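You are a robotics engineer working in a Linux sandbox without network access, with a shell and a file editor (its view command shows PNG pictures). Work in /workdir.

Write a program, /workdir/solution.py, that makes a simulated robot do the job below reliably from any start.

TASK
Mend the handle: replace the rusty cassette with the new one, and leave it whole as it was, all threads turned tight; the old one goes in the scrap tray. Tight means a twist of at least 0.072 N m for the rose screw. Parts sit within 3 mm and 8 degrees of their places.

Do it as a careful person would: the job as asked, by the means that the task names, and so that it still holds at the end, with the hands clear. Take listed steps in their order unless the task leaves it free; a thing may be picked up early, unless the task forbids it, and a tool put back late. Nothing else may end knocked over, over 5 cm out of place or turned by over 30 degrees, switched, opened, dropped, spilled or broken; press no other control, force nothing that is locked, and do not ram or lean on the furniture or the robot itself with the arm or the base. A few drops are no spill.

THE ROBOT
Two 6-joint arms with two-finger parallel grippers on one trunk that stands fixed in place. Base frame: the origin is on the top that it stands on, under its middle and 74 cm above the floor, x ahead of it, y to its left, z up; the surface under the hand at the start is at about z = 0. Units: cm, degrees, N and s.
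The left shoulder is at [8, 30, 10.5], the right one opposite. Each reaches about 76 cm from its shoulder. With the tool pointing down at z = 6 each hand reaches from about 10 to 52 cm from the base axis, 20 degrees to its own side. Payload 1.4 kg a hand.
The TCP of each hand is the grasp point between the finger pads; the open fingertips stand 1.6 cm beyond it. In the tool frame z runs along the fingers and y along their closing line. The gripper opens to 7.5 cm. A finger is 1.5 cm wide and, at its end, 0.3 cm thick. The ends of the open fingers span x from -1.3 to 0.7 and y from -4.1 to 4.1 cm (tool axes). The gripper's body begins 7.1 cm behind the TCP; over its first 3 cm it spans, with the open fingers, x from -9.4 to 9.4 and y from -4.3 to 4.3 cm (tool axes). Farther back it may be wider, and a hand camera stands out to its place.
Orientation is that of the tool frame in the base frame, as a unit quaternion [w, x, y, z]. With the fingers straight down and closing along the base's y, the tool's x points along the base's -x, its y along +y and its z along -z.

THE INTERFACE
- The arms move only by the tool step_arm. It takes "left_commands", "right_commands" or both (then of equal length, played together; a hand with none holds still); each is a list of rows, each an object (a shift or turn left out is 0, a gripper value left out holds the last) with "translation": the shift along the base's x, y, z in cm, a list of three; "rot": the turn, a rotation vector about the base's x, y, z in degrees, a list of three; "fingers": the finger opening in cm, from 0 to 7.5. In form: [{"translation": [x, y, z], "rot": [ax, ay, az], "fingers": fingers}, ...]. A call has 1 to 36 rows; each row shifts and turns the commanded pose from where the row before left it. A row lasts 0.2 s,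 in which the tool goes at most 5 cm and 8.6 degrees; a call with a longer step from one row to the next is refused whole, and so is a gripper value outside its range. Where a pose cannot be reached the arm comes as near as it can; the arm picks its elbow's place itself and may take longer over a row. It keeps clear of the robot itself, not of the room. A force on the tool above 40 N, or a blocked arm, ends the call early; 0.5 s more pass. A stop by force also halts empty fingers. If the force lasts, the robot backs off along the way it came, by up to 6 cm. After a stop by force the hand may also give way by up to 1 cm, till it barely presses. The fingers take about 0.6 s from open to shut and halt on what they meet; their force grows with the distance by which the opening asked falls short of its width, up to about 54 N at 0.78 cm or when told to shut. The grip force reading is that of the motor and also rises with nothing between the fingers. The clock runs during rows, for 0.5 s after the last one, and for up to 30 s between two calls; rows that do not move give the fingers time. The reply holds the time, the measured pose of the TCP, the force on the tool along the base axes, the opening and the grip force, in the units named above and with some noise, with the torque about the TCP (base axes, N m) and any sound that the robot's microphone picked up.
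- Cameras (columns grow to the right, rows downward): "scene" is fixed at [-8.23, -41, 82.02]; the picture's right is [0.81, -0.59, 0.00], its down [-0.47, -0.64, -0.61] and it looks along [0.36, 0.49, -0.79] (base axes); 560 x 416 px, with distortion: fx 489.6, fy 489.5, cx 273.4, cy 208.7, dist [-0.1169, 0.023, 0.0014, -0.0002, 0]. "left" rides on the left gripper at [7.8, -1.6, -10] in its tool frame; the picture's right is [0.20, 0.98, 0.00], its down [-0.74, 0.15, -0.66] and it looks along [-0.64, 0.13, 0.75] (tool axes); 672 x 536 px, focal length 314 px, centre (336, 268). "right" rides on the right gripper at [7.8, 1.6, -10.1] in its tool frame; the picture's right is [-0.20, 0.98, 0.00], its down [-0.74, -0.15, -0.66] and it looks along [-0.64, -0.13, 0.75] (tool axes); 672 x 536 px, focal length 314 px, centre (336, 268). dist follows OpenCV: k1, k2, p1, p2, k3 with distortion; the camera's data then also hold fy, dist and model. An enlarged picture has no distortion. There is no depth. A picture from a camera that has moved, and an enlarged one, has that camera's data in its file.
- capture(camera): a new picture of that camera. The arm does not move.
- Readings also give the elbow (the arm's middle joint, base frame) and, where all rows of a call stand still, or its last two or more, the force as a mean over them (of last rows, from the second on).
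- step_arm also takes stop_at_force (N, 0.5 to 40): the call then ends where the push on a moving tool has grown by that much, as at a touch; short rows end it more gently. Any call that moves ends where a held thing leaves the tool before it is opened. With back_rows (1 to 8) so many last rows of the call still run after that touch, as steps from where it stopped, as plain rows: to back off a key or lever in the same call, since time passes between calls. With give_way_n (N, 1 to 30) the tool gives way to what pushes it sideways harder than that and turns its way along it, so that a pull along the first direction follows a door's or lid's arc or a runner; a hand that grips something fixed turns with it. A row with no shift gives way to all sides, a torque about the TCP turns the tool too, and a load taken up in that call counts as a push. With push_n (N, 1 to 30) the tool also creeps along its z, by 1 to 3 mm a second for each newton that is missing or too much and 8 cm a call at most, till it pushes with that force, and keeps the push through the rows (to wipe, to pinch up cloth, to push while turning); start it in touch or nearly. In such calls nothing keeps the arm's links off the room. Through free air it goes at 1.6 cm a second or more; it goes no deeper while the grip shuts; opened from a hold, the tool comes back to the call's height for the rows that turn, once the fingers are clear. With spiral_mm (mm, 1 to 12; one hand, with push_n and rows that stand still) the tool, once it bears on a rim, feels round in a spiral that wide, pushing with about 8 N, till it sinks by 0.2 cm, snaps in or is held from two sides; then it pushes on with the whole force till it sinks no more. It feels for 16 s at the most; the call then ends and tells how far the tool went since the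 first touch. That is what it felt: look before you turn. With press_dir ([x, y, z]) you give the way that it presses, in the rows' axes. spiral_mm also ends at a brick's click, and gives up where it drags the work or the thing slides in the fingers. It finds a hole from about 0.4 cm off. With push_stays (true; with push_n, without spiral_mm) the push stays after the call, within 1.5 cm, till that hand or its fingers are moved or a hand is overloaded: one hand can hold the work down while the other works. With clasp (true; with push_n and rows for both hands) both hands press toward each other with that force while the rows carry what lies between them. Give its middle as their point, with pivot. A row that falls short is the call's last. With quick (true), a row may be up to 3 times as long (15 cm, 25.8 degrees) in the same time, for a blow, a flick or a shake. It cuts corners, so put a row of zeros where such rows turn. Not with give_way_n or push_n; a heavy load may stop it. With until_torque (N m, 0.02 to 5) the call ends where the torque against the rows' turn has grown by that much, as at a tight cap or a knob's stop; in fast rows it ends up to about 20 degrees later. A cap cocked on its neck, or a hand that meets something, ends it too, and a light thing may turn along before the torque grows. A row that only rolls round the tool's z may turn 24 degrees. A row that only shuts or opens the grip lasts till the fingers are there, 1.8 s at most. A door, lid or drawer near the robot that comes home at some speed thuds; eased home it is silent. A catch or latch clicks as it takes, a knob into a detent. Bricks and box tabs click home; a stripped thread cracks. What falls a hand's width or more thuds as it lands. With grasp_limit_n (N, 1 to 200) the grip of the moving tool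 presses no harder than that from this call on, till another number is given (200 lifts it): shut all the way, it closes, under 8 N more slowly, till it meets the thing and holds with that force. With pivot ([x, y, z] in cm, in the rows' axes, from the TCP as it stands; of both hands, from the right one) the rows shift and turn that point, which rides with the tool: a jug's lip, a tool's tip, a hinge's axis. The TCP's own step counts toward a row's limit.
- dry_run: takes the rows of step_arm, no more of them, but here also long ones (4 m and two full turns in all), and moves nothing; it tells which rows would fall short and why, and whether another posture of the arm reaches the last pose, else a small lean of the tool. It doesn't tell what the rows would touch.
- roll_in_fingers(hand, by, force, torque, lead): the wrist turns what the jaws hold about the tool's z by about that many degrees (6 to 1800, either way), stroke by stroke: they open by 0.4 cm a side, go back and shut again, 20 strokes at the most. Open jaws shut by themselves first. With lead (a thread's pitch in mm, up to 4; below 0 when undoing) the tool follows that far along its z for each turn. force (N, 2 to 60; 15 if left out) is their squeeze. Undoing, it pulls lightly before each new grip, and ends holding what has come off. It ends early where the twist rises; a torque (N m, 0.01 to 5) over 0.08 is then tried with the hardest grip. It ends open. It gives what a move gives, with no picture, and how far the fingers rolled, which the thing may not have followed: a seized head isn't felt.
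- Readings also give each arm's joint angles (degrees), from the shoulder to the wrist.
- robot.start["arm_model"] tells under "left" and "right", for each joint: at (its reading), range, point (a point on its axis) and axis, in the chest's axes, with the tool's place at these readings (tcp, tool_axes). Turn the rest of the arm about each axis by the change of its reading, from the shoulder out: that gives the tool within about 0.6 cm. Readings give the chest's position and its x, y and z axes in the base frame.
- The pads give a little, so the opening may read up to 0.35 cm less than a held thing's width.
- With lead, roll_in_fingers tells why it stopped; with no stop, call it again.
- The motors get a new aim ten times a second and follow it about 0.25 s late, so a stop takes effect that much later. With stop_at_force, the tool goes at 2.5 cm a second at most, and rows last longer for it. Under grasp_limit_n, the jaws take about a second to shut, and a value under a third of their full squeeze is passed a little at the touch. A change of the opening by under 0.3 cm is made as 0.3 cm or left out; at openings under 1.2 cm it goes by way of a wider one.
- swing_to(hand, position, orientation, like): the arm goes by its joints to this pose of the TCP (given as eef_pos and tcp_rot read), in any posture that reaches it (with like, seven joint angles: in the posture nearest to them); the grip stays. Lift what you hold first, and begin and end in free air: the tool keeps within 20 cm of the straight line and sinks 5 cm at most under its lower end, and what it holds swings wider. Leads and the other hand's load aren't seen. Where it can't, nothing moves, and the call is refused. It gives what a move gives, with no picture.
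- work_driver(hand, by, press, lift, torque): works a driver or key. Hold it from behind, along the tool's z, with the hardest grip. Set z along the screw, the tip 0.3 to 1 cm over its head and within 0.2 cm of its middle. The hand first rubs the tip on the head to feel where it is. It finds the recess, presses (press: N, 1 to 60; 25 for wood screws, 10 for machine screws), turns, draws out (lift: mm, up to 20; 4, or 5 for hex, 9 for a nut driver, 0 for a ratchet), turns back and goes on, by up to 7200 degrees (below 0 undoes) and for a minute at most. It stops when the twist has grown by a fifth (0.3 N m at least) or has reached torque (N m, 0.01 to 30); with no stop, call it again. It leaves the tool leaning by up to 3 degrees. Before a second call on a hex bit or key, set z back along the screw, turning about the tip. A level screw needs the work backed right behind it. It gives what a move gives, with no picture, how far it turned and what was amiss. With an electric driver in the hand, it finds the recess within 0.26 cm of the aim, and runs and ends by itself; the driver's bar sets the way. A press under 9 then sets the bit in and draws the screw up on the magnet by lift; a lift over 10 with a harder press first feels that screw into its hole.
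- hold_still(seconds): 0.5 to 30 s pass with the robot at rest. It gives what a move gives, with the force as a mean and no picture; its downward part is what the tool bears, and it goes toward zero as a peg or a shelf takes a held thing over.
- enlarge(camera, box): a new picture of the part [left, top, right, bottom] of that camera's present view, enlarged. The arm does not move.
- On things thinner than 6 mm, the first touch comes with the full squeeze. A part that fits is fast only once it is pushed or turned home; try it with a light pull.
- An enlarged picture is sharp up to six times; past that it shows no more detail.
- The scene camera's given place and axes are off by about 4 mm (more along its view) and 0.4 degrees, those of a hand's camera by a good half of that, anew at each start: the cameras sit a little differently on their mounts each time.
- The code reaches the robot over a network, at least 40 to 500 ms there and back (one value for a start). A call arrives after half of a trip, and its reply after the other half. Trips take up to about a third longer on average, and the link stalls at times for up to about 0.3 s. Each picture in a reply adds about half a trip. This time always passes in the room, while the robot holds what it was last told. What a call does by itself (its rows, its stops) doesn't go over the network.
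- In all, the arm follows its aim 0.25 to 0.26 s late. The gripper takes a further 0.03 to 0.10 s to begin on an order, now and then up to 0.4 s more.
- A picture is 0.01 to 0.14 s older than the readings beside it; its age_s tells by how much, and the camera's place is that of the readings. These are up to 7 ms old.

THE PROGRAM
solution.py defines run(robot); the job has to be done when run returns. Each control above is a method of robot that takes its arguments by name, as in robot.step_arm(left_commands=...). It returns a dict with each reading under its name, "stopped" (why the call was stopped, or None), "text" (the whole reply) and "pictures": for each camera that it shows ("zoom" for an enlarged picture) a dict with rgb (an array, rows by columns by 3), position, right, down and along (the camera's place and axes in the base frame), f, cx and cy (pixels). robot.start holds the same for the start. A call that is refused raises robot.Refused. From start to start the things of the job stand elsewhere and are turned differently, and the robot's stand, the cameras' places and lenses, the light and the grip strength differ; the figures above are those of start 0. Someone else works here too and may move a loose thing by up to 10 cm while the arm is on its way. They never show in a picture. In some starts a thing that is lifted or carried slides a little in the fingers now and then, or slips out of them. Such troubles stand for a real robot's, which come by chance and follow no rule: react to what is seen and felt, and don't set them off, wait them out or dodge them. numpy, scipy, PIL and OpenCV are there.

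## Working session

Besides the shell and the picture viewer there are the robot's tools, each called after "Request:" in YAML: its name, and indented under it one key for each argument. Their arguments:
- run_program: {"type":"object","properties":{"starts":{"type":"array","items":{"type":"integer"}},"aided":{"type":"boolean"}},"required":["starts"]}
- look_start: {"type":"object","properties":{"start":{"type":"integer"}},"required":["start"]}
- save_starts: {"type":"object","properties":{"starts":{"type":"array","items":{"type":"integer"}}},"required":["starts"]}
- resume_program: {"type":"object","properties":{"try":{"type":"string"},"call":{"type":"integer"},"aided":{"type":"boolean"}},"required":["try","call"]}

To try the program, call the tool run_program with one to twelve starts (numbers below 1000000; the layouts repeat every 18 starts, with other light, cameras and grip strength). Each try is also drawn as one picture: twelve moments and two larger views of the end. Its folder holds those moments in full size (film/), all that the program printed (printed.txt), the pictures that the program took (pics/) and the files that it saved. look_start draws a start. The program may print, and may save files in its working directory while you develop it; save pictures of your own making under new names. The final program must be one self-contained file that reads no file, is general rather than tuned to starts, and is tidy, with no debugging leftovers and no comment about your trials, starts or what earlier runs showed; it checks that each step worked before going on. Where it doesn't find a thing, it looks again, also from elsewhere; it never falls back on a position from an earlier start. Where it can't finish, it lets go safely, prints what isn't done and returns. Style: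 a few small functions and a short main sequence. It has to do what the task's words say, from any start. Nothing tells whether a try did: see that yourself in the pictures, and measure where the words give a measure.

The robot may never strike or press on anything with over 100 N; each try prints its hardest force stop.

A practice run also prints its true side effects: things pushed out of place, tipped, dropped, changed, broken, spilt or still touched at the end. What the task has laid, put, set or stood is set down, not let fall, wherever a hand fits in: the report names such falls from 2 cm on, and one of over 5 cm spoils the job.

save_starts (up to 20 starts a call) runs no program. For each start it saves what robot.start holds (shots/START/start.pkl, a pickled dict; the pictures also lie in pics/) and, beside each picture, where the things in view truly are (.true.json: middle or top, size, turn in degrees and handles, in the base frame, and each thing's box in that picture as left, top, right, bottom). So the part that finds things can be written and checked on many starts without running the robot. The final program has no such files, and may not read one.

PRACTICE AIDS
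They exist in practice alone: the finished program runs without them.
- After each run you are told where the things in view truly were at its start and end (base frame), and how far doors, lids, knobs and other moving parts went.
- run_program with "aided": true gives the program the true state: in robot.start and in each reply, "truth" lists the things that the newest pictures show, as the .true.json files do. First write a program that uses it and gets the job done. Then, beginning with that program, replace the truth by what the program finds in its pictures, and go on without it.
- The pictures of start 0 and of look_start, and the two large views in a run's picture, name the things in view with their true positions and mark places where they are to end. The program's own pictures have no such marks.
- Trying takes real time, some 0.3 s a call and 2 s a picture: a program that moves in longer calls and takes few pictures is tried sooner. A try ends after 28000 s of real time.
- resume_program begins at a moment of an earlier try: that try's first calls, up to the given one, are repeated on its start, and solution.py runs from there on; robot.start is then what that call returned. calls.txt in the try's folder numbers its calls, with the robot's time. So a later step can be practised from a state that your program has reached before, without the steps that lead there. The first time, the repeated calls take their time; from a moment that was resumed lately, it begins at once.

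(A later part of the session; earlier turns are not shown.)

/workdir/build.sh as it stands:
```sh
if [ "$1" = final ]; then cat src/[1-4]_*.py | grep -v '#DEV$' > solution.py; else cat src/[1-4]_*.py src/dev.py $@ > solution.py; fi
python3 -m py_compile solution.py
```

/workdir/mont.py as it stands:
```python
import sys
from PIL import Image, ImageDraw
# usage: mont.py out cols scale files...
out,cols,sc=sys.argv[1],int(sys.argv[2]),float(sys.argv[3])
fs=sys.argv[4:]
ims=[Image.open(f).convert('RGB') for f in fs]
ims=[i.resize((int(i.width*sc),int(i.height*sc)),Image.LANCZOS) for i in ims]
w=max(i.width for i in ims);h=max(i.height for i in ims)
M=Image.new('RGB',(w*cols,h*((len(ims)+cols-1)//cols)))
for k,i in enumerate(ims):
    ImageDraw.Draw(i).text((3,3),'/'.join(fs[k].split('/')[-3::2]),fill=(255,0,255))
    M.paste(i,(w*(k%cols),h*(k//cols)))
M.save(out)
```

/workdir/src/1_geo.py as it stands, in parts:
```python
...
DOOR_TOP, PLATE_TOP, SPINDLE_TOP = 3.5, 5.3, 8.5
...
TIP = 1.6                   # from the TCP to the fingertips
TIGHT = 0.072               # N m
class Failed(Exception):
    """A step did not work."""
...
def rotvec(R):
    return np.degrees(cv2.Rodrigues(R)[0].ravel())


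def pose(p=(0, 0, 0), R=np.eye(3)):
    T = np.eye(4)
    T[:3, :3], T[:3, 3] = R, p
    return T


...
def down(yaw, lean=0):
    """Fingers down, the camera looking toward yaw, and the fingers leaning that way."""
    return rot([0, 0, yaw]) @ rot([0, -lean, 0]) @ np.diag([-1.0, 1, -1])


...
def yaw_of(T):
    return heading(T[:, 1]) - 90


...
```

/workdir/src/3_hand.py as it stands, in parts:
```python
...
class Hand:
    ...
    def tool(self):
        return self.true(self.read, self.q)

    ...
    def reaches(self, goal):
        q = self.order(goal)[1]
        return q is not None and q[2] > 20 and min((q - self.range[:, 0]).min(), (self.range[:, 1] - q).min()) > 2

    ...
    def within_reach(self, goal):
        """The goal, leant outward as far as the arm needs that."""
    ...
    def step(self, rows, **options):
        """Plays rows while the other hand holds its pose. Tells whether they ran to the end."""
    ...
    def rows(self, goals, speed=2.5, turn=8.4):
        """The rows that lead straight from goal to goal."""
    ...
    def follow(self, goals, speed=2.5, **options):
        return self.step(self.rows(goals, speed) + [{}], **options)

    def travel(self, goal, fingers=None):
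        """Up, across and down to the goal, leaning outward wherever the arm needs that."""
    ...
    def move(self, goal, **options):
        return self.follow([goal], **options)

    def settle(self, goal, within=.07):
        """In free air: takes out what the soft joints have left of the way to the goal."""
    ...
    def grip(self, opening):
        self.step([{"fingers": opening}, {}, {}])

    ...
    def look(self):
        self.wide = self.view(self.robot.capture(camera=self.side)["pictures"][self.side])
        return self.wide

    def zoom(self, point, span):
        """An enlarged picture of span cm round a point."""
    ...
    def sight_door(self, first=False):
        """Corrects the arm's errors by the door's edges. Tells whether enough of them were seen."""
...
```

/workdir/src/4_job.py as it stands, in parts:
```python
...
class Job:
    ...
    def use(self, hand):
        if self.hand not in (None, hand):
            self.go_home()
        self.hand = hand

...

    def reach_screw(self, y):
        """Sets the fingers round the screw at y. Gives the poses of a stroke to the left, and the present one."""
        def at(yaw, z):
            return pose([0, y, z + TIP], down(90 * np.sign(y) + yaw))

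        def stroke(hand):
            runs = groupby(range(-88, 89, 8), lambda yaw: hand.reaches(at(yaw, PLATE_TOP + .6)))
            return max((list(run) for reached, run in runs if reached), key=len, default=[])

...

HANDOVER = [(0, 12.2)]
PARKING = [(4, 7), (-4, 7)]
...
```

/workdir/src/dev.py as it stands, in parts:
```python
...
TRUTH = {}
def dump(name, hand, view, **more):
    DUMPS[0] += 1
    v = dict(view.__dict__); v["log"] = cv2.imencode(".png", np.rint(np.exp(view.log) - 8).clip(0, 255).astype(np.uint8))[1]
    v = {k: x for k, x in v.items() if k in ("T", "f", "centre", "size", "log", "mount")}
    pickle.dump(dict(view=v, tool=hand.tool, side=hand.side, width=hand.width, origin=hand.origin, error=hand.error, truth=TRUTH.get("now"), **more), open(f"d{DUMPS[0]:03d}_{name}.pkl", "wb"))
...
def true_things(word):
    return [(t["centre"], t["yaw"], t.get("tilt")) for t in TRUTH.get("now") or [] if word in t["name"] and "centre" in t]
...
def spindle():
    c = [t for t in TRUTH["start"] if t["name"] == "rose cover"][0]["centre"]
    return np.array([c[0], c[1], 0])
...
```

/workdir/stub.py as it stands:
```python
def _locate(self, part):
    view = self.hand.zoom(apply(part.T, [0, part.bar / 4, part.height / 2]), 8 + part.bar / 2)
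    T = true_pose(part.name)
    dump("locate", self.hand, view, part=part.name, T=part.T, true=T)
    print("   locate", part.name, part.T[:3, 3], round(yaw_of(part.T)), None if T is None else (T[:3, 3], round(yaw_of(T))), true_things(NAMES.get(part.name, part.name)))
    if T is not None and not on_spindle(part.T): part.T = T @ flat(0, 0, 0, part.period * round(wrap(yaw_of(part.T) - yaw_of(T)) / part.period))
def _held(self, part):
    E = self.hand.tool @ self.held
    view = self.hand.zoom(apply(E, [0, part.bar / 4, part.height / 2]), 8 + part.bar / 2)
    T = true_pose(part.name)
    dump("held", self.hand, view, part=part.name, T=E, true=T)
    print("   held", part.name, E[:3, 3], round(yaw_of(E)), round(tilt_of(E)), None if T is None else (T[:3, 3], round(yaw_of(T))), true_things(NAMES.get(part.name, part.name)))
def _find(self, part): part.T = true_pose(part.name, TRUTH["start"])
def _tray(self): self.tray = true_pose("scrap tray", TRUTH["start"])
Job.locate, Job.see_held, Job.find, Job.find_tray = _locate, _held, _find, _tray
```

```bash
cd /workdir && head -24 runs/016_start5/printed.txt
```

```text
settled    yaw    0 read-aim [-0.01 -0.01 -0.04] [ 0.13 -0.02 -0.05] tool-goal [-0.01 -0.01 -0.04] q-qaim [-0.02 -0.19  0.34 -0.29 -0.1  -0.05] F [ 0.5 -0.1 -0.3] 0.0 76.8
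aims [array([33.14, -2.47, 11.27]), array([33.14, -2.4 , 11.28]), array([33.12, -2.31, 11.32]), array([33.1 , -2.25, 11.34]), array([33.08, -2.24, 11.36])]
quick      yaw  -88 read-aim [-0.11 -0.04 -0.1 ] [0.05 0.19 0.48] tool-goal [-0.11 -0.04 -0.1 ] q-qaim [ 0.08 -0.17  0.55 -0.35 -0.11 -0.33] F [1.53 1.18 0.76] -0.01 78.6
quick      yaw   72 read-aim [-0.02  0.04 -0.1 ] [-0.34  0.27  0.11] tool-goal [-0.02  0.04 -0.1 ] q-qaim [ 0.06  0.48 -0.44  0.43  0.09 -0.05] F [0.83 0.64 0.22] 0.0 81.0
quick      yaw  -88 read-aim [ 0.01 -0.02 -0.15] [0.05 0.31 0.25] tool-goal [ 0.01 -0.02 -0.14] q-qaim [-0.12  0.23  0.05 -0.15 -0.31 -0.33] F [1.2  0.64 0.27] 0.01 83.7
quick      yaw   72 read-aim [-0.04  0.02 -0.13] [-0.25  0.13  0.11] tool-goal [-0.04  0.02 -0.13] q-qaim [ 0.06  0.18 -0.04  0.03  0.09 -0.05] F [0.05 0.2  0.32] 0.02 86.1
slow       yaw  -88 read-aim [-0.1  -0.05 -0.04] [0.06 0.08 0.25] tool-goal [-0.1  -0.05 -0.03] q-qaim [-0.02 -0.07  0.35 -0.05 -0.11 -0.23] F [ 0.18  0.35 -0.04] 0.01 91.5
slow       yaw   72 read-aim [-0.08  0.07 -0.12] [-0.58  0.19 -0.23] tool-goal [-0.08  0.06 -0.11] q-qaim [ 0.26  0.58 -0.54  0.53  0.19  0.45] F [0.44 1.26 0.31] 0.02 96.8
slow       yaw  -88 read-aim [-0.16  0.03 -0.16] [-0.06  0.19  0.25] tool-goal [-0.16  0.03 -0.15] q-qaim [ 0.08  0.03  0.35 -0.15 -0.11 -0.13] F [1.04 0.93 0.43] 0.0 102.3
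slow       yaw   72 read-aim [-0.03  0.01 -0.09] [-0.02  0.1  -0.11] tool-goal [-0.03  0.01 -0.09] q-qaim [ 0.06  0.08  0.06 -0.07 -0.01  0.25] F [0.83 0.87 0.29] 0.01 107.5
quick12    yaw  -88 read-aim [-0.04  0.03 -0.14] [-0.06  0.19  0.48] tool-goal [-0.04  0.03 -0.13] q-qaim [ 0.08  0.33 -0.15  0.15 -0.11 -0.43] F [ 0.21  0.41 -0.41] -0.01 111.5
quick12    yaw   72 read-aim [-0.03  0.03 -0.07] [-0.48  0.17  0.22] tool-goal [-0.03  0.02 -0.07] q-qaim [ 0.16  0.38 -0.34  0.43  0.09 -0.05] F [0.45 0.79 0.14] 0.03 115.4
quick12    yaw  -88 read-aim [-0.04  0.03 -0.11] [-0.06  0.07  0.36] tool-goal [-0.04  0.03 -0.11] q-qaim [ 0.08  0.03  0.25 -0.25 -0.01 -0.23] F [1.18 1.08 0.45] 0.01 119.4
quick12    yaw   72 read-aim [-0.06  0.04 -0.12] [-0.15  0.    0.11] tool-goal [-0.06  0.03 -0.12] q-qaim [ 0.16  0.18  0.06 -0.07  0.09  0.05] F [0.46 0.6  0.05] -0.01 123.3
wait       yaw   72 read-aim [-0.06  0.04 -0.12] [-0.15  0.    0.11] tool-goal [-0.06  0.03 -0.12] q-qaim [ 0.16  0.18  0.06 -0.07  0.09  0.05] F [0.39 1.09 0.17] 0.0 124.9
pure       yaw  -88 read-aim [-0.05 -0.1  -0.17] [-0.1   0.13  0.47] tool-goal [-0.11  0.13 -0.07] q-qaim [-0.02 -0.03  0.5  -0.27 -0.08 -0.43] F [1.13 1.02 0.15] -0.01 127.4
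pure       yaw   72 read-aim [-0.04  0.08 -0.16] [-0.12  0.23  0.12] tool-goal [-0.04  0.08 -0.16] q-qaim [ 0.06  0.28 -0.14  0.03 -0.01 -0.05] F [-0.31 -0.03 -0.1 ] -0.01 129.8
pure       yaw  -88 read-aim [ 0.02 -0.04 -0.14] [0.01 0.25 0.36] tool-goal [-0.04  0.19 -0.05] q-qaim [-0.12  0.17  0.   -0.07 -0.28 -0.43] F [1.21 1.08 0.46] 0.0 132.2
pure       yaw   72 read-aim [-0.06  0.07 -0.16] [-0.15  0.    0.23] tool-goal [-0.06  0.06 -0.16] q-qaim [ 0.16  0.08  0.16 -0.17  0.09 -0.05] F [ 0.37  0.2  -0.05] 0.0 134.7
time_s: 134.7
left_eef_pos: [39.74, 29.81, 13.36]
left_tcp_rot: [0.002, -0.002, 1.0, -0.003]
left_force: [0.5, 0.4, -0.2]
left_mean force: [-0.17, 0.29, 0.16]
```

```bash
cd /workdir && cat > x1.py <<'E'
RESUME=("014_start5",4)
def _ts(self,y,turns):
    stroke,first=self.reach_screw(y); hand=self.hand; entry=stroke[first]
    def show(n,pic=True):
        print(f"{n:10s} tool-entry",(hand.tool-entry)[:3,3],"yaw",round(yaw_of(hand.tool)),"rot err",rotvec(hand.read[:3,:3]@hand.aim[:3,:3].T),"F",hand.force,hand.twist,"w",hand.width,TRUTH["t"])
        if pic: hand.zoom([0,y,5.5],4); print("     ",true_things("rose screw"))
    show("entry"); hand.grip(1.25); show("1.25",False)
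    for k in range(first-1,-1,-1):
        hand.step(hand.rows([stroke[k]],turn=25)+[{}],quick=True); show("back",k in(0,2))
    hand.grip(0); show("shut")
    hand.step(hand.rows(stroke[1:],turn=25)+[{},{}],quick=True); show("fwd")
    hand.step([{"fingers":1.25},{}]+hand.rows(stroke[:-1][::-1],turn=25)+[{},{}],quick=True); show("back")
    hand.grip(0); show("shut")
    raise SystemExit
Job.turn_screw=_ts
E
sh build.sh stub.py x1.py
```

```text
(no output)
```

Request:
resume_program:
  try: "014_start5"
  call: 57
  aided: true

```text
start 5: the program ran to its end; ended at 106 s after 30 calls; force stops 0; side effects: handle screw0 is still touched; picture: runs/017_start5/film.png
truly, at the start (base frame, cm): new cassette middle [19.7, -23.1, 0.5], turned -162.0 degrees; rose cover middle [33.0, -7.5, 4.8], turned -90.0 degrees; door lever middle [33.0, -2.6, 8.1], turned -90.0 degrees; handle scrap top [46.1, 24.4, 0.4], turned -105.0 degrees; scrap tray middle [46.1, 24.4, 1.1], turned -105.0 degrees; door handle leaflet middle [65.0, -11.7, 13.3], turned -97.0 degrees
truly, at the end (base frame, cm): new cassette middle [19.7, -23.1, 0.5], turned -162.0 degrees; rose plate middle [33.0, -7.5, 4.9], turned -90.0 degrees; rose screw middle [33.0, -5.7, 4.2], turned -90.0 degrees; rose screw middle [33.0, -9.3, 4.2], turned -90.0 degrees; rose cover middle [29.1, -0.5, 4.8], turned -90.0 degrees; door lever middle [38.4, -10.4, 2.8], turned -90.0 degrees; rusty cassette middle [33.0, -7.5, 4.0], turned -90.0 degrees; handle scrap top [46.1, 24.4, 0.4], turned -105.0 degrees; scrap tray middle [46.1, 24.4, 1.1], turned -105.0 degrees; door handle leaflet middle [65.0, -11.7, 13.3], turned -97.0 degrees
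SCREW 1.8 right -88.0 72.0 26.285714285714292 72.7 call 57
   door right 4 of 4 1.4 [-0.08 -0.01  0.02] [0.05 0.07 0.07]
   stop: stopped in row 9 (right hand): the force on the tool changed by as much as was asked; the commanded pose now l [-0.03  1.79  6.94]
   touch [0.1 0.2 0.8] [-0.03  1.79  6.94]
   ready [0.4 0.8 0. ] [-0.03  1.73  6.96]
entry      tool-entry [-0.03 -0.07 -0.06] yaw -244 rot err [-0.23  0.14 -0.25] F [0.4 0.8 0. ] 0.03 w 1.73 89.9
      [([33.0, -5.7, 4.2], -90.0, 0), ([33.0, -9.3, 4.2], -90.0, 0)]
1.25       tool-entry [-0.02 -0.03 -0.04] yaw -244 rot err [0.08 0.22 0.17] F [-0.2   0.16 -0.25] 0.03 w 1.25 91.5
back       tool-entry [-0.02  0.05  0.02] yaw -266 rot err [0.31 0.04 0.35] F [-2.3 -1.5  1.1] 0.04 w 1.25 92.5
back       tool-entry [0.04 0.06 0.03] yaw 71 rot err [ 0.26 -0.13  0.27] F [0.  0.4 0.5] -0.01 w 1.25 93.5
back       tool-entry [0.02 0.01 0.03] yaw 48 rot err [ 0.18 -0.33  0.33] F [-0.9 -0.6 -0.4] 0.04 w 1.25 94.5
      [([33.0, -5.7, 4.2], -90.0, 0), ([33.0, -9.3, 4.2], -90.0, 0)]
back       tool-entry [ 0.22  0.21 -0.12] yaw 25 rot err [ 0.3  -0.58  0.43] F [1.4 1.8 1.4] 0.03 w 1.25 95.7
back       tool-entry [ 0.68  0.17 -0.12] yaw 2 rot err [ 0.46 -1.73  0.37] F [4.1 1.  2.2] 0.06 w 1.25 96.8
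      [([33.0, -5.7, 4.2], -90.0, 0), ([33.0, -9.3, 4.2], -90.0, 0)]
shut       tool-entry [ 0.65  0.25 -0.14] yaw 2 rot err [ 0.35 -1.85  0.03] F [1.63 0.07 0.07] 0.01 w 0.0 98.4
      [([33.0, -5.7, 4.2], -90.0, 0), ([33.0, -9.3, 4.2], -90.0, 0)]
fwd        tool-entry [ 0.28  0.46 -0.01] yaw -198 rot err [ 0.97 -0.23  0.14] F [ 0.95  2.06 -0.41] -0.01 w 0.0 101.0
      [([33.0, -5.7, 4.2], -90.0, 0), ([33.0, -9.3, 4.2], -90.0, 0)]
back       tool-entry [ 0.71 -0.47 -0.1 ] yaw 3 rot err [-1.26 -1.89  0.58] F [ 2.4  -1.95  0.78] 0.03 w 1.31 104.2
      [([33.0, -5.7, 4.2], -90.0, 0), ([33.0, -9.3, 4.2], -90.0, 0)]
shut       tool-entry [ 0.46 -0.27 -0.05] yaw 3 rot err [-0.59 -1.07  0.71] F [ 1.23 -0.73  0.33] 0.0 w 0.0 105.8
      [([33.0, -5.7, 4.2], -90.0, 0), ([33.0, -9.3, 4.2], -90.0, 0)]
```

```bash
cd /workdir && cat runs/017_start5/printed.txt; python3 mont.py tmp/a.png 4 0.6 runs/017_start5/pics/*zoom.png
```

```text
SCREW 1.8 right -88.0 72.0 26.285714285714292 72.7 call 57
   door right 4 of 4 1.4 [-0.08 -0.01  0.02] [0.05 0.07 0.07]
   stop: stopped in row 9 (right hand): the force on the tool changed by as much as was asked; the commanded pose now l [-0.03  1.79  6.94]
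   touch [0.1 0.2 0.8] [-0.03  1.79  6.94]
   ready [0.4 0.8 0. ] [-0.03  1.73  6.96]
entry      tool-entry [-0.03 -0.07 -0.06] yaw -244 rot err [-0.23  0.14 -0.25] F [0.4 0.8 0. ] 0.03 w 1.73 89.9
      [([33.0, -5.7, 4.2], -90.0, 0), ([33.0, -9.3, 4.2], -90.0, 0)]
1.25       tool-entry [-0.02 -0.03 -0.04] yaw -244 rot err [0.08 0.22 0.17] F [-0.2   0.16 -0.25] 0.03 w 1.25 91.5
back       tool-entry [-0.02  0.05  0.02] yaw -266 rot err [0.31 0.04 0.35] F [-2.3 -1.5  1.1] 0.04 w 1.25 92.5
back       tool-entry [0.04 0.06 0.03] yaw 71 rot err [ 0.26 -0.13  0.27] F [0.  0.4 0.5] -0.01 w 1.25 93.5
back       tool-entry [0.02 0.01 0.03] yaw 48 rot err [ 0.18 -0.33  0.33] F [-0.9 -0.6 -0.4] 0.04 w 1.25 94.5
      [([33.0, -5.7, 4.2], -90.0, 0), ([33.0, -9.3, 4.2], -90.0, 0)]
back       tool-entry [ 0.22  0.21 -0.12] yaw 25 rot err [ 0.3  -0.58  0.43] F [1.4 1.8 1.4] 0.03 w 1.25 95.7
back       tool-entry [ 0.68  0.17 -0.12] yaw 2 rot err [ 0.46 -1.73  0.37] F [4.1 1.  2.2] 0.06 w 1.25 96.8
      [([33.0, -5.7, 4.2], -90.0, 0), ([33.0, -9.3, 4.2], -90.0, 0)]
shut       tool-entry [ 0.65  0.25 -0.14] yaw 2 rot err [ 0.35 -1.85  0.03] F [1.63 0.07 0.07] 0.01 w 0.0 98.4
      [([33.0, -5.7, 4.2], -90.0, 0), ([33.0, -9.3, 4.2], -90.0, 0)]
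fwd        tool-entry [ 0.28  0.46 -0.01] yaw -198 rot err [ 0.97 -0.23  0.14] F [ 0.95  2.06 -0.41] -0.01 w 0.0 101.0
      [([33.0, -5.7, 4.2], -90.0, 0), ([33.0, -9.3, 4.2], -90.0, 0)]
back       tool-entry [ 0.71 -0.47 -0.1 ] yaw 3 rot err [-1.26 -1.89  0.58] F [ 2.4  -1.95  0.78] 0.03 w 1.31 104.2
      [([33.0, -5.7, 4.2], -90.0, 0), ([33.0, -9.3, 4.2], -90.0, 0)]
shut       tool-entry [ 0.46 -0.27 -0.05] yaw 3 rot err [-0.59 -1.07  0.71] F [ 1.23 -0.73  0.33] 0.0 w 0.0 105.8
      [([33.0, -5.7, 4.2], -90.0, 0), ([33.0, -9.3, 4.2], -90.0, 0)]
```

View /workdir/tmp/a.png

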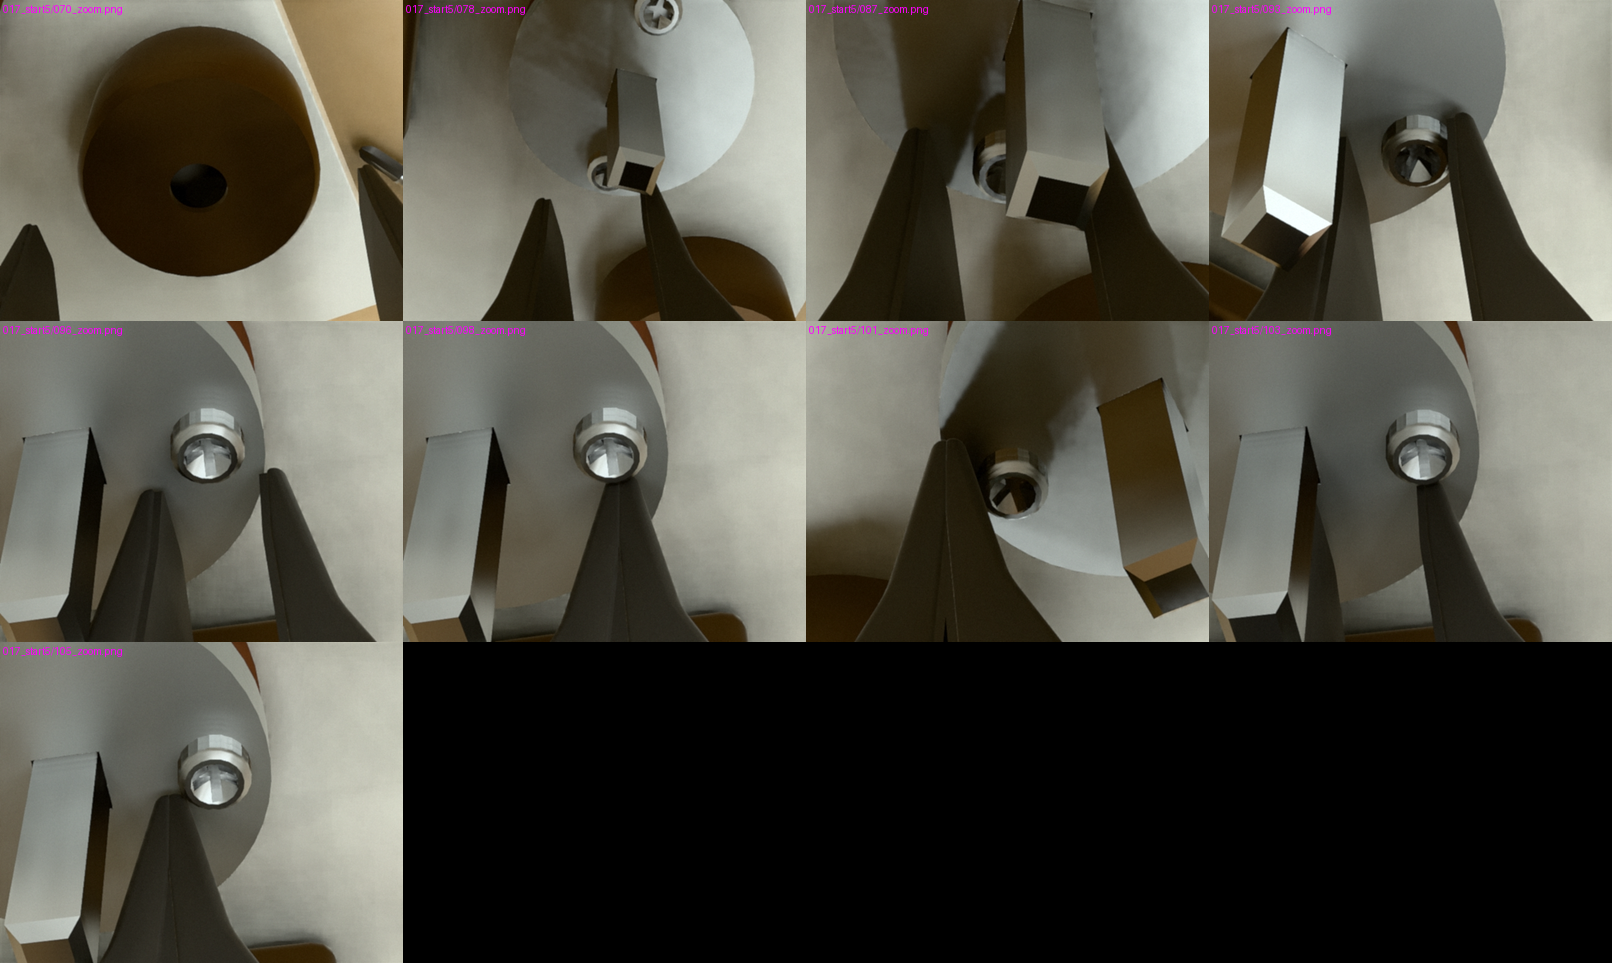

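```bash
cd /workdir && python3 - <<'E'
s=open('src/4_job.py').read()
a=s.index('    def reach_screw('); b=s.index('HANDOVER = ')
s=s[:a]+'''    def choose_stroke(self, y):
        """Takes the hand that can turn farthest at the screw. Gives the yaws of its stroke to the left."""
        def stroke(hand):
            runs = groupby(range(-88, 89, 8), lambda yaw: hand.reaches(at_screw(y, yaw, PLATE_TOP + .7)))
            return max((list(run) for reached, run in runs if reached), key=len, default=[])

        self.use(max(self.hands, key=lambda hand: len(stroke(hand)) + 2 * (hand is self.hand)))
        yaws = stroke(self.hand)
        if len(yaws) < 4:
            raise Failed("no hand reaches the screws")
        return np.linspace(yaws[0], yaws[-1], (yaws[-1] - yaws[0]) // 24 + 2)

    def feel_plate(self, y, yaw):
        """Lowers the fingers round the screw. Gives the height at which they touch the plate."""
        hand = self.hand
        hand.travel(at_screw(y, yaw, SPINDLE_TOP + 1.5), fingers=1.7)
        hand.sight_door()
        way = [hand.within_reach(at_screw(y, yaw, z)) for z in (SPINDLE_TOP + .3, 7.2)]
        hand.follow(way, speed=.5, stop_at_force=10)
        hand.settle(way[-1], .05)
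        dump("screw", hand, hand.zoom([0, y, PLATE_TOP], 7))  #DEV
        hand.move(at_screw(y, yaw, PLATE_TOP + .4), speed=.3, stop_at_force=8)
        hand.move(at_screw(y, yaw, PLATE_TOP - .5), speed=.1, stop_at_force=4)
        print("   touch", hand.force, hand.tool[:3, 3])  #DEV
        if abs(hand.tool[2, 3] - TIP - PLATE_TOP) > .3:
            raise Failed("the fingers do not come down round the screw")
        return hand.tool[2, 3] - TIP

    def stroke(self, y, back, forth, z):
        """Goes back with the tips off the plate, grips the screw at height z and turns it."""
        hand = self.hand
        rows = hand.rows([at_screw(y, yaw, z + .35) for yaw in back], turn=25) + [{}]
        rows[0]["fingers"] = 1.25
        if len(forth):
            rows += hand.rows([at_screw(y, forth[0], z)]) + [{}, {"fingers": 0}]
            rows += hand.rows([at_screw(y, yaw, z) for yaw in forth[1:]], turn=25) + [{}, {}]
        done = hand.step(rows, quick=True)
        print("    ", (hand.tool - at_screw(y, 0, z))[:3, 3], round(z, 2), hand.force, hand.twist, hand.width, TRUTH["t"])  #DEV
        return done and .55 < hand.width < 1

    def turn_screw(self, y, turns):
        """Turns the screw at y to the left, or (turns < 0) to the right till it is tight."""
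        yaws = self.choose_stroke(y)[::int(np.sign(turns))]
        entry, twists, done = abs(abs(yaws) - 24).argmin(), [], 0
        print("SCREW", y, self.hand.side, yaws[0], yaws[-1], TRUTH.get("t"), "call", TRUTH.get("n"))  #DEV
        level, back = self.feel_plate(y, yaws[entry]), yaws[entry::-1]
        while done < abs(turns):
            out = done if turns > 0 else 6.3 - done
            if not self.stroke(y, back, yaws, level + np.clip(PITCH * out, 0, .3)):
                raise Failed("the fingers have lost the screw")
            done, back = done + np.ptp(yaws) / 360, yaws[::-1]
            twists.append(self.hand.twist)
            if turns < 0 and len(twists) > 2 and min(twists[-3:]) > TIGHT:
                break
        self.stroke(y, yaws[entry:][::-1], [], level + .3)
        self.hand.follow([self.hand.within_reach(at_screw(y, yaws[entry], z)) for z in (7, 8, 10)], stop_at_force=15)
        dump("screwed", self.hand, self.hand.look()); print("   TRUE", true_things("rose screw"), [t["foot_top_z"] for t in TRUTH.get("now") or [] if t["name"] == "rose screw"])  #DEV


def at_screw(y, yaw, z):
    """The tool with its tips at height z round a screw. At yaw 0 the fingers' slim side faces the spindle."""
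    return pose([0, y, z + TIP], down(90 * np.sign(y) + yaw))


PITCH = .08
'''+s[b:]
open('src/4_job.py','w').write(s)
E
echo 'RESUME=("014_start5",4)' > r.py; sh build.sh stub.py r.py
```

```text
(no output)
```

Request:
resume_program:
  try: "014_start5"
  call: 57
  aided: true

```text
start 5: the program crashed; ended at 90 s after 10 calls; force stops 0; side effects: handle plate is still touched; handle screw0 is still touched; picture: runs/018_start5/film.png
truly, at the start (base frame, cm): new cassette middle [19.7, -23.1, 0.5], turned -162.0 degrees; rose cover middle [33.0, -7.5, 4.8], turned -90.0 degrees; door lever middle [33.0, -2.6, 8.1], turned -90.0 degrees; handle scrap top [46.1, 24.4, 0.4], turned -105.0 degrees; scrap tray middle [46.1, 24.4, 1.1], turned -105.0 degrees; door handle leaflet middle [65.0, -11.7, 13.3], turned -97.0 degrees
truly, at the end (base frame, cm): new cassette middle [19.7, -23.1, 0.5], turned -162.0 degrees; rose plate middle [33.0, -7.5, 4.9], turned -90.0 degrees; rose screw middle [33.0, -5.7, 4.2], turned -94.0 degrees; rose screw middle [33.0, -9.3, 4.2], turned -90.0 degrees; rose cover middle [29.1, -0.5, 4.8], turned -90.0 degrees; door lever middle [38.4, -10.4, 2.8], turned -90.0 degrees; rusty cassette middle [33.0, -7.5, 4.0], turned -90.0 degrees; handle scrap top [46.1, 24.4, 0.4], turned -105.0 degrees; scrap tray middle [46.1, 24.4, 1.1], turned -105.0 degrees; cross screwdriver middle [20.1, 12.4, 1.5], turned -58.0 degrees; door handle leaflet middle [65.0, -11.7, 13.3], turned -97.0 degrees
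=== STEP 4 turn_screw after call 57 t 72.7
SCREW 1.8 right -88.0 72.0 72.7 call 57
   door right 4 of 4 1.5 [-0.09 -0.01  0.03] [0.05 0.07 0.07]
   stop: stopped in row 7 (right hand): the force on the tool changed by as much as was asked; the commanded pose now l [-0.11  1.84  6.96]
   touch [0.3 0.2 1. ] [-0.11  1.84  6.96]
     [ 0.36  0.43 -0.03] 5.36 [0.8  2.2  1.04] -0.01 0.0 90.1
Traceback (most recent call last):
  File "solution.py", line 819, in run
    job.turn_screw(y, 7.7)
    ~~~~~~~~~~~~~~^^^^^^^^
  File "solution.py", line 881, in g
    try: return f(job, *a, **k)
                ~^^^^^^^^^^^^^^
  File "solution.py", line 785, in turn_screw
    raise Failed("the fingers have lost the screw")
<run_path>.Failed: the fingers have lost the screw
```

```bash
cd /workdir; cut -c1-170 runs/018_start5/printed.txt | head -230
```

```text
=== STEP 4 turn_screw after call 57 t 72.7
SCREW 1.8 right -88.0 72.0 72.7 call 57
   door right 4 of 4 1.5 [-0.09 -0.01  0.03] [0.05 0.07 0.07]
   stop: stopped in row 7 (right hand): the force on the tool changed by as much as was asked; the commanded pose now l [-0.11  1.84  6.96]
   touch [0.3 0.2 1. ] [-0.11  1.84  6.96]
     [ 0.36  0.43 -0.03] 5.36 [0.8  2.2  1.04] -0.01 0.0 90.1
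Traceback (most recent call last):
  File "solution.py", line 819, in run
    job.turn_screw(y, 7.7)
    ~~~~~~~~~~~~~~^^^^^^^^
  File "solution.py", line 881, in g
    try: return f(job, *a, **k)
                ~^^^^^^^^^^^^^^
  File "solution.py", line 785, in turn_screw
    raise Failed("the fingers have lost the screw")
<run_path>.Failed: the fingers have lost the screw
```

```bash
cd /workdir && cat > x1.py <<'E'
RESUME=("014_start5",4)
def _ts(self,y,turns):
    self.choose_stroke(y); level=self.feel_plate(y,24); hand=self.hand
    def show(n,pic=False):
        print(f"{n:14s} off",(hand.tool-at_screw(y,0,level))[:3,3],"yaw",round(yaw_of(hand.tool)%360-90),"rot err",rotvec(hand.read[:3,:3]@hand.aim[:3,:3].T),"F",hand.force,hand.twist,"w",hand.width,TRUTH["t"])
        if pic: hand.zoom([0,y,6.5],6)
    for w,dz in((1.25,.35),(1.25,.8),(0,.8),(1.25,1.6)):
        hand.move(at_screw(y,0,level+dz)); hand.grip(w); print("---",w,dz)
        for yaw in(-30,-50,-60,-70,-80,-90,-60,0,30,50,60,72,0):
            hand.step(hand.rows([at_screw(y,yaw,level+dz)],turn=12)+[{},{},{}],quick=True); show(f"{w} {dz}",yaw in(-60,-90)and dz==.35)
    raise SystemExit
Job.turn_screw=_ts
E
sh build.sh stub.py x1.py
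```

```text
(no output)
```

Request:
resume_program:
  try: "014_start5"
  call: 57
  aided: true

```text
start 5: the program ran to its end; ended at 185 s after 71 calls; force stops 0; side effects: none; picture: runs/019_start5/film.png
truly, at the start (base frame, cm): new cassette middle [19.7, -23.1, 0.5], turned -162.0 degrees; rose cover middle [33.0, -7.5, 4.8], turned -90.0 degrees; door lever middle [33.0, -2.6, 8.1], turned -90.0 degrees; handle scrap top [46.1, 24.4, 0.4], turned -105.0 degrees; scrap tray middle [46.1, 24.4, 1.1], turned -105.0 degrees; door handle leaflet middle [65.0, -11.7, 13.3], turned -97.0 degrees
truly, at the end (base frame, cm): new cassette middle [19.7, -23.1, 0.5], turned -162.0 degrees; rose plate middle [33.0, -7.5, 4.9], turned -90.0 degrees; rose screw middle [33.0, -5.7, 4.2], turned -90.0 degrees; rose screw middle [33.0, -9.3, 4.2], turned -90.0 degrees; rose cover middle [29.1, -0.5, 4.8], turned -90.0 degrees; door lever middle [38.4, -10.4, 2.8], turned -90.0 degrees; rusty cassette middle [33.0, -7.5, 4.0], turned -90.0 degrees; handle scrap top [46.1, 24.4, 0.4], turned -105.0 degrees; scrap tray middle [46.1, 24.4, 1.1], turned -105.0 degrees; cross screwdriver middle [20.1, 12.4, 1.5], turned -58.0 degrees; door handle leaflet middle [65.0, -11.7, 13.3], turned -97.0 degrees
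5] yaw -70 rot err [-0.15  0.25  0.36] F [0.81 0.77 0.16] -0.02 w 0.0 143.8
0 0.8          off [0.09 0.1  0.67] yaw -80 rot err [0.04 0.02 0.29] F [ 0.55  0.39 -0.21] -0.01 w 0.0 145.2
0 0.8          off [0.05 0.15 0.63] yaw -90 rot err [-0.05  0.09  0.42] F [ 0.05 -0.17 -0.35] 0.0 w 0.0 146.7
0 0.8          off [0.09 0.12 0.74] yaw -60 rot err [ 0.11 -0.01  0.01] F [-0.92 -0.78 -0.54] 0.0 w 0.0 148.5
0 0.8          off [0.11 0.07 0.63] yaw 0 rot err [-0.29  0.44 -0.03] F [1.18 0.94 0.22] 0.02 w 0.0 150.7
0 0.8          off [0.05 0.02 0.65] yaw 30 rot err [-0.14  0.26 -0.11] F [0.65 1.11 0.4 ] -0.01 w 0.0 152.6
0 0.8          off [0.06 0.07 0.65] yaw 50 rot err [-0.08  0.13  0.  ] F [0.94 0.77 0.13] -0.02 w 0.0 154.2
0 0.8          off [0.08 0.06 0.69] yaw 60 rot err [-0.1   0.21  0.08] F [1.01 0.51 0.19] -0.01 w 0.0 155.6
0 0.8          off [0.04 0.12 0.72] yaw 72 rot err [0.08 0.03 0.02] F [-0.06  0.02 -0.24] 0.02 w 0.0 157.2
0 0.8          off [0.05 0.19 0.78] yaw 0 rot err [ 0.12 -0.29  0.29] F [-0.86 -0.76 -0.02] 0.01 w 0.0 159.9
--- 1.25 1.6
1.25 1.6       off [0.08 0.15 1.56] yaw -30 rot err [-0.17  0.15  0.3 ] F [-0.64 -0.96 -0.31] -0.02 w 1.31 164.1
1.25 1.6       off [0.1  0.13 1.51] yaw -50 rot err [0.08 0.   0.34] F [ 0.29  0.02 -0.14] -0.02 w 1.31 165.8
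1.25 1.6       off [0.07 0.11 1.51] yaw -60 rot err [0.08 0.09 0.37] F [ 0.09  0.3  -0.36] 0.02 w 1.31 167.2
1.25 1.6       off [0.04 0.12 1.41] yaw -70 rot err [-0.15  0.25  0.49] F [1.05 1.   0.07] 0.01 w 1.31 168.6
1.25 1.6       off [0.09 0.11 1.46] yaw -80 rot err [0.03 0.13 0.29] F [0.71 0.63 0.3 ] 0.01 w 1.31 170.1
1.25 1.6       off [0.07 0.13 1.45] yaw -90 rot err [-0.05  0.2   0.31] F [ 0.64  0.4  -0.08] 0.01 w 1.31 171.5
1.25 1.6       off [0.11 0.15 1.57] yaw -60 rot err [-0.03  0.07 -0.1 ] F [-1.06 -1.16 -0.52] -0.04 w 1.31 173.3
1.25 1.6       off [0.11 0.06 1.51] yaw 0 rot err [-0.2   0.2  -0.03] F [-0.01  0.19 -0.17] -0.01 w 1.31 175.6
1.25 1.6       off [0.1  0.03 1.46] yaw 30 rot err [-0.26  0.07  0.15] F [ 0.17  0.1  -0.26] 0.01 w 1.31 177.4
1.25 1.6       off [0.1  0.06 1.5 ] yaw 50 rot err [-0.4   0.25 -0.1 ] F [ 0.36  0.35 -0.12] -0.01 w 1.31 179.0
1.25 1.6       off [0.09 0.08 1.52] yaw 60 rot err [-0.24  0.13  0.08] F [0.6  0.71 0.45] 0.01 w 1.31 180.4
1.25 1.6       off [0.02 0.05 1.47] yaw 72 rot err [-0.05 -0.06 -0.1 ] F [ 0.43  0.39 -0.15] -0.01 w 1.31 182.1
1.25 1.6       off [0.05 0.13 1.49] yaw 1 rot err [-0.21  0.03  0.54] F [ 0.03  0.49 -0.37] 0.01 w 1.31 184.7
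```

```bash
cd /workdir && cat runs/019_start5/printed.txt; python3 mont.py tmp/a.png 2 1 $(ls runs/019_start5/pics/*zoom.png | tail -3 | head -2)
```

```text
   door right 4 of 4 1.5 [-0.09 -0.01  0.03] [0.06 0.08 0.06]
   stop: stopped in row 9 (right hand): the force on the tool changed by as much as was asked; the commanded pose now l [-0.02  1.74  6.96]
   touch [-0.1  1.1 -0.5] [-0.02  1.74  6.96]
--- 1.25 0.35
1.25 0.35      off [0.07 0.02 0.31] yaw -30 rot err [ 0.37 -0.33  0.31] F [-0.37 -0.59 -0.04] 0.01 w 1.25 89.5
1.25 0.35      off [0.05 0.01 0.3 ] yaw -50 rot err [-0.2  -0.23  0.48] F [-0.26 -0.85  0.67] 0.02 w 1.25 91.1
1.25 0.35      off [0.21 0.05 0.33] yaw -59 rot err [ 0.12 -0.49  0.59] F [0.66 0.11 0.7 ] -0.02 w 1.25 92.5
1.25 0.35      off [0.33 0.15 0.33] yaw -69 rot err [ 0.12 -0.63  0.6 ] F [1.67 1.17 1.16] 0.0 w 1.25 94.1
1.25 0.35      off [0.14 0.15 0.3 ] yaw -80 rot err [ 0.29 -0.31  0.42] F [0.89 0.91 0.15] 0.02 w 1.22 95.6
1.25 0.35      off [0.1  0.18 0.23] yaw -89 rot err [ 0.18 -0.26  0.54] F [0.92 0.5  0.28] 0.0 w 1.25 97.0
1.25 0.35      off [0.01 0.23 0.28] yaw -60 rot err [ 0.45  0.08 -0.21] F [-1.3  -0.75 -0.15] -0.02 w 1.25 99.0
1.25 0.35      off [0.06 0.2  0.38] yaw 0 rot err [ 0.04 -0.05  0.05] F [0.64 0.61 0.31] -0.02 w 1.25 101.4
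1.25 0.35      off [0.03 0.19 0.35] yaw 30 rot err [ 0.42  0.33 -0.11] F [-0.21  0.6   2.11] 0.0 w 1.25 103.3
1.25 0.35      off [-0.06  0.22  0.34] yaw 50 rot err [0.47 0.3  0.01] F [-0.01  0.28  1.22] 0.0 w 1.25 104.9
1.25 0.35      off [-0.12  0.18  0.26] yaw 60 rot err [ 0.24  0.59 -0.03] F [0.25 0.74 0.42] -0.01 w 1.25 106.3
1.25 0.35      off [0.02 0.16 0.28] yaw 72 rot err [-0.07  0.52  0.13] F [0.34 0.2  0.19] -0.01 w 1.25 108.0
1.25 0.35      off [0.03 0.14 0.36] yaw 0 rot err [ 0.2  -0.22  0.45] F [-0.6  -0.54 -0.21] 0.01 w 1.25 110.6
--- 1.25 0.8
1.25 0.8       off [0.08 0.15 0.75] yaw -30 rot err [-0.06 -0.05  0.3 ] F [-0.56  0.06 -0.03] -0.02 w 1.25 114.7
1.25 0.8       off [0.06 0.16 0.75] yaw -50 rot err [ 0.01 -0.15  0.49] F [-0.06 -0.13  0.19] 0.0 w 1.25 116.3
1.25 0.8       off [0.08 0.09 0.72] yaw -60 rot err [ 0.25 -0.1   0.37] F [1.1  0.8  0.35] -0.02 w 1.25 117.8
1.25 0.8       off [0.01 0.14 0.67] yaw -70 rot err [-0.15  0.25  0.49] F [ 0.41  0.38 -0.07] 0.05 w 1.25 119.2
1.25 0.8       off [0.1  0.13 0.7 ] yaw -80 rot err [ 0.05 -0.1   0.29] F [0.88 0.73 0.16] -0.02 w 1.25 120.6
1.25 0.8       off [0.05 0.12 0.7 ] yaw -90 rot err [-0.05  0.09  0.31] F [0.93 0.8  0.15] -0.02 w 1.25 122.0
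1.25 0.8       off [0.01 0.15 0.8 ] yaw -60 rot err [ 0.11 -0.01 -0.1 ] F [-0.67 -0.45 -0.13] -0.01 w 1.25 123.9
1.25 0.8       off [-0.03  0.02  0.71] yaw 0 rot err [ 0.04  0.11 -0.03] F [0.75 1.18 0.15] 0.02 w 1.25 126.1
1.25 0.8       off [0.07 0.11 0.71] yaw 30 rot err [0.15 0.09 0.15] F [-0.08 -0.06  0.09] 0.03 w 1.25 127.9
1.25 0.8       off [0.05 0.09 0.74] yaw 50 rot err [-0.25  0.32  0.  ] F [0.67 0.73 0.52] 0.03 w 1.25 129.6
1.25 0.8       off [-0.02  0.15  0.68] yaw 60 rot err [-0.21  0.24  0.19] F [0.56 0.87 0.25] 0.0 w 1.25 131.0
1.25 0.8       off [-0.02  0.11  0.7 ] yaw 72 rot err [-0.01  0.16  0.02] F [-0.53  0.07 -0.35] 0.01 w 1.25 132.6
1.25 0.8       off [0.09 0.2  0.79] yaw 0 rot err [ 0.28 -0.29  0.45] F [-0.74 -0.5  -0.27] -0.01 w 1.25 135.2
--- 0 0.8
0 0.8          off [0.06 0.14 0.73] yaw -30 rot err [0.04 0.01 0.21] F [ 0.42  0.22 -0.09] -0.01 w 0.0 139.3
0 0.8          off [0.03 0.09 0.72] yaw -50 rot err [0.08 0.   0.49] F [ 0.65  0.23 -0.06] 0.0 w 0.0 140.9
0 0.8          off [0.03 0.03 0.66] yaw -60 rot err [0.08 0.09 0.37] F [1.03 0.54 0.01] -0.05 w 0.0 142.4
0 0.8          off [0.04 0.13 0.65] yaw -70 rot err [-0.15  0.25  0.36] F [0.81 0.77 0.16] -0.02 w 0.0 143.8
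0 0.8          off [0.09 0.1  0.67] yaw -80 rot err [0.04 0.02 0.29] F [ 0.55  0.39 -0.21] -0.01 w 0.0 145.2
0 0.8          off [0.05 0.15 0.63] yaw -90 rot err [-0.05  0.09  0.42] F [ 0.05 -0.17 -0.35] 0.0 w 0.0 146.7
0 0.8          off [0.09 0.12 0.74] yaw -60 rot err [ 0.11 -0.01  0.01] F [-0.92 -0.78 -0.54] 0.0 w 0.0 148.5
0 0.8          off [0.11 0.07 0.63] yaw 0 rot err [-0.29  0.44 -0.03] F [1.18 0.94 0.22] 0.02 w 0.0 150.7
0 0.8          off [0.05 0.02 0.65] yaw 30 rot err [-0.14  0.26 -0.11] F [0.65 1.11 0.4 ] -0.01 w 0.0 152.6
0 0.8          off [0.06 0.07 0.65] yaw 50 rot err [-0.08  0.13  0.  ] F [0.94 0.77 0.13] -0.02 w 0.0 154.2
0 0.8          off [0.08 0.06 0.69] yaw 60 rot err [-0.1   0.21  0.08] F [1.01 0.51 0.19] -0.01 w 0.0 155.6
0 0.8          off [0.04 0.12 0.72] yaw 72 rot err [0.08 0.03 0.02] F [-0.06  0.02 -0.24] 0.02 w 0.0 157.2
0 0.8          off [0.05 0.19 0.78] yaw 0 rot err [ 0.12 -0.29  0.29] F [-0.86 -0.76 -0.02] 0.01 w 0.0 159.9
--- 1.25 1.6
1.25 1.6       off [0.08 0.15 1.56] yaw -30 rot err [-0.17  0.15  0.3 ] F [-0.64 -0.96 -0.31] -0.02 w 1.31 164.1
1.25 1.6       off [0.1  0.13 1.51] yaw -50 rot err [0.08 0.   0.34] F [ 0.29  0.02 -0.14] -0.02 w 1.31 165.8
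1.25 1.6       off [0.07 0.11 1.51] yaw -60 rot err [0.08 0.09 0.37] F [ 0.09  0.3  -0.36] 0.02 w 1.31 167.2
1.25 1.6       off [0.04 0.12 1.41] yaw -70 rot err [-0.15  0.25  0.49] F [1.05 1.   0.07] 0.01 w 1.31 168.6
1.25 1.6       off [0.09 0.11 1.46] yaw -80 rot err [0.03 0.13 0.29] F [0.71 0.63 0.3 ] 0.01 w 1.31 170.1
1.25 1.6       off [0.07 0.13 1.45] yaw -90 rot err [-0.05  0.2   0.31] F [ 0.64  0.4  -0.08] 0.01 w 1.31 171.5
1.25 1.6       off [0.11 0.15 1.57] yaw -60 rot err [-0.03  0.07 -0.1 ] F [-1.06 -1.16 -0.52] -0.04 w 1.31 173.3
1.25 1.6       off [0.11 0.06 1.51] yaw 0 rot err [-0.2   0.2  -0.03] F [-0.01  0.19 -0.17] -0.01 w 1.31 175.6
1.25 1.6       off [0.1  0.03 1.46] yaw 30 rot err [-0.26  0.07  0.15] F [ 0.17  0.1  -0.26] 0.01 w 1.31 177.4
1.25 1.6       off [0.1  0.06 1.5 ] yaw 50 rot err [-0.4   0.25 -0.1 ] F [ 0.36  0.35 -0.12] -0.01 w 1.31 179.0
1.25 1.6       off [0.09 0.08 1.52] yaw 60 rot err [-0.24  0.13  0.08] F [0.6  0.71 0.45] 0.01 w 1.31 180.4
1.25 1.6       off [0.02 0.05 1.47] yaw 72 rot err [-0.05 -0.06 -0.1 ] F [ 0.43  0.39 -0.15] -0.01 w 1.31 182.1
1.25 1.6       off [0.05 0.13 1.49] yaw 1 rot err [-0.21  0.03  0.54] F [ 0.03  0.49 -0.37] 0.01 w 1.31 184.7
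```

View /workdir/tmp/a.png

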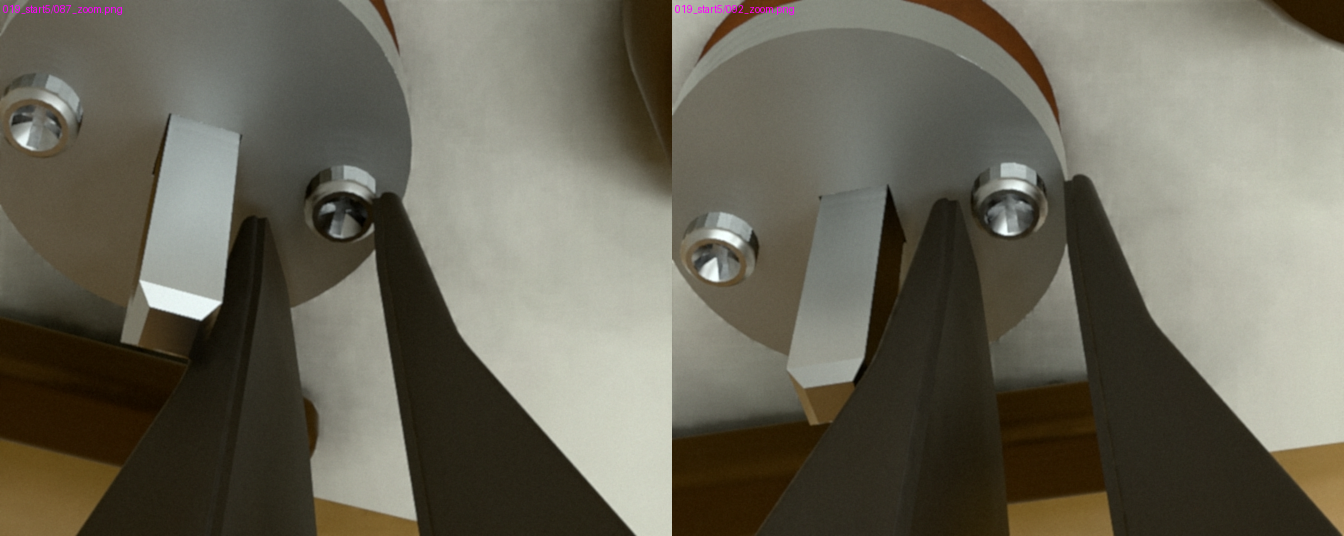

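```bash
cd /workdir && python3 - <<'E'
s=open('src/4_job.py').read()
a=s.index('    def stroke(self, y'); b=s.index('def at_screw')
s=s[:a]+'''    def stroke(self, y, yaws, z):
        """Grips the screw with the tips at height z and turns it through the yaws."""
        hand = self.hand
        rows = hand.rows([at_screw(y, yaws[0], z)], .8) + [{}, {"fingers": 0}]
        done = hand.step(rows + hand.rows([at_screw(y, yaw, z) for yaw in yaws[1:]], turn=25) + [{}, {}], quick=True)
        print("    ", (hand.tool - at_screw(y, 0, z))[:3, 3], round(z, 2), hand.force, hand.twist, hand.width, TRUTH["t"], end="")  #DEV
        return done and .55 < hand.width < 1

    def roll_back(self, y, yaws):
        """Lets go and turns through the yaws, so high that the open fingers clear the spindle."""
        hand = self.hand
        goals = [at_screw(y, yaw, PLATE_TOP + 1.5) for yaw in yaws]
        rows = [{"fingers": 1.5}] + hand.rows(goals[:1]) + [{}] + hand.rows(goals[1:], turn=25)
        hand.step(rows + [{}], quick=True)
        print("  | back", (hand.tool - goals[-1])[:3, 3], hand.force)  #DEV

    def turn_screw(self, y, turns):
        """Turns the screw at y to the left, or (turns < 0) to the right till it is tight."""
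        yaws = self.choose_stroke(y)[::int(np.sign(turns))]
        entry, twists, done = abs(abs(yaws) - 24).argmin(), [], 0
        print("SCREW", y, self.hand.side, yaws[0], yaws[-1], TRUTH.get("t"), "call", TRUTH.get("n"))  #DEV
        level = self.feel_plate(y, yaws[entry])
        self.roll_back(y, yaws[entry::-1])
        self.hand.settle(at_screw(y, yaws[0], PLATE_TOP + 1.5), .05)
        while done < abs(turns):
            out = done if turns > 0 else 6.3 - done
            if not self.stroke(y, yaws, level + np.clip(PITCH * out, 0, .3)):
                raise Failed("the fingers have lost the screw")
            done += np.ptp(yaws) / 360
            twists.append(self.hand.twist)
            self.roll_back(y, yaws[::-1])
            if turns < 0 and len(twists) > 2 and min(twists[-3:]) > TIGHT:
                break
        self.hand.follow([self.hand.within_reach(at_screw(y, yaws[0], z)) for z in (8, 10)], stop_at_force=15)
        dump("screwed", self.hand, self.hand.look()); print("   TRUE", true_things("rose screw"), [t["foot_top_z"] for t in TRUTH.get("now") or [] if t["name"] == "rose screw"])  #DEV


'''+s[b:]
s=s.replace("hand.reaches(at_screw(y, yaw, PLATE_TOP + .7))","hand.reaches(at_screw(y, yaw, PLATE_TOP + 1.5))")
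open('src/4_job.py','w').write(s)
E
sh build.sh stub.py r.py
```

```text
(no output)
```

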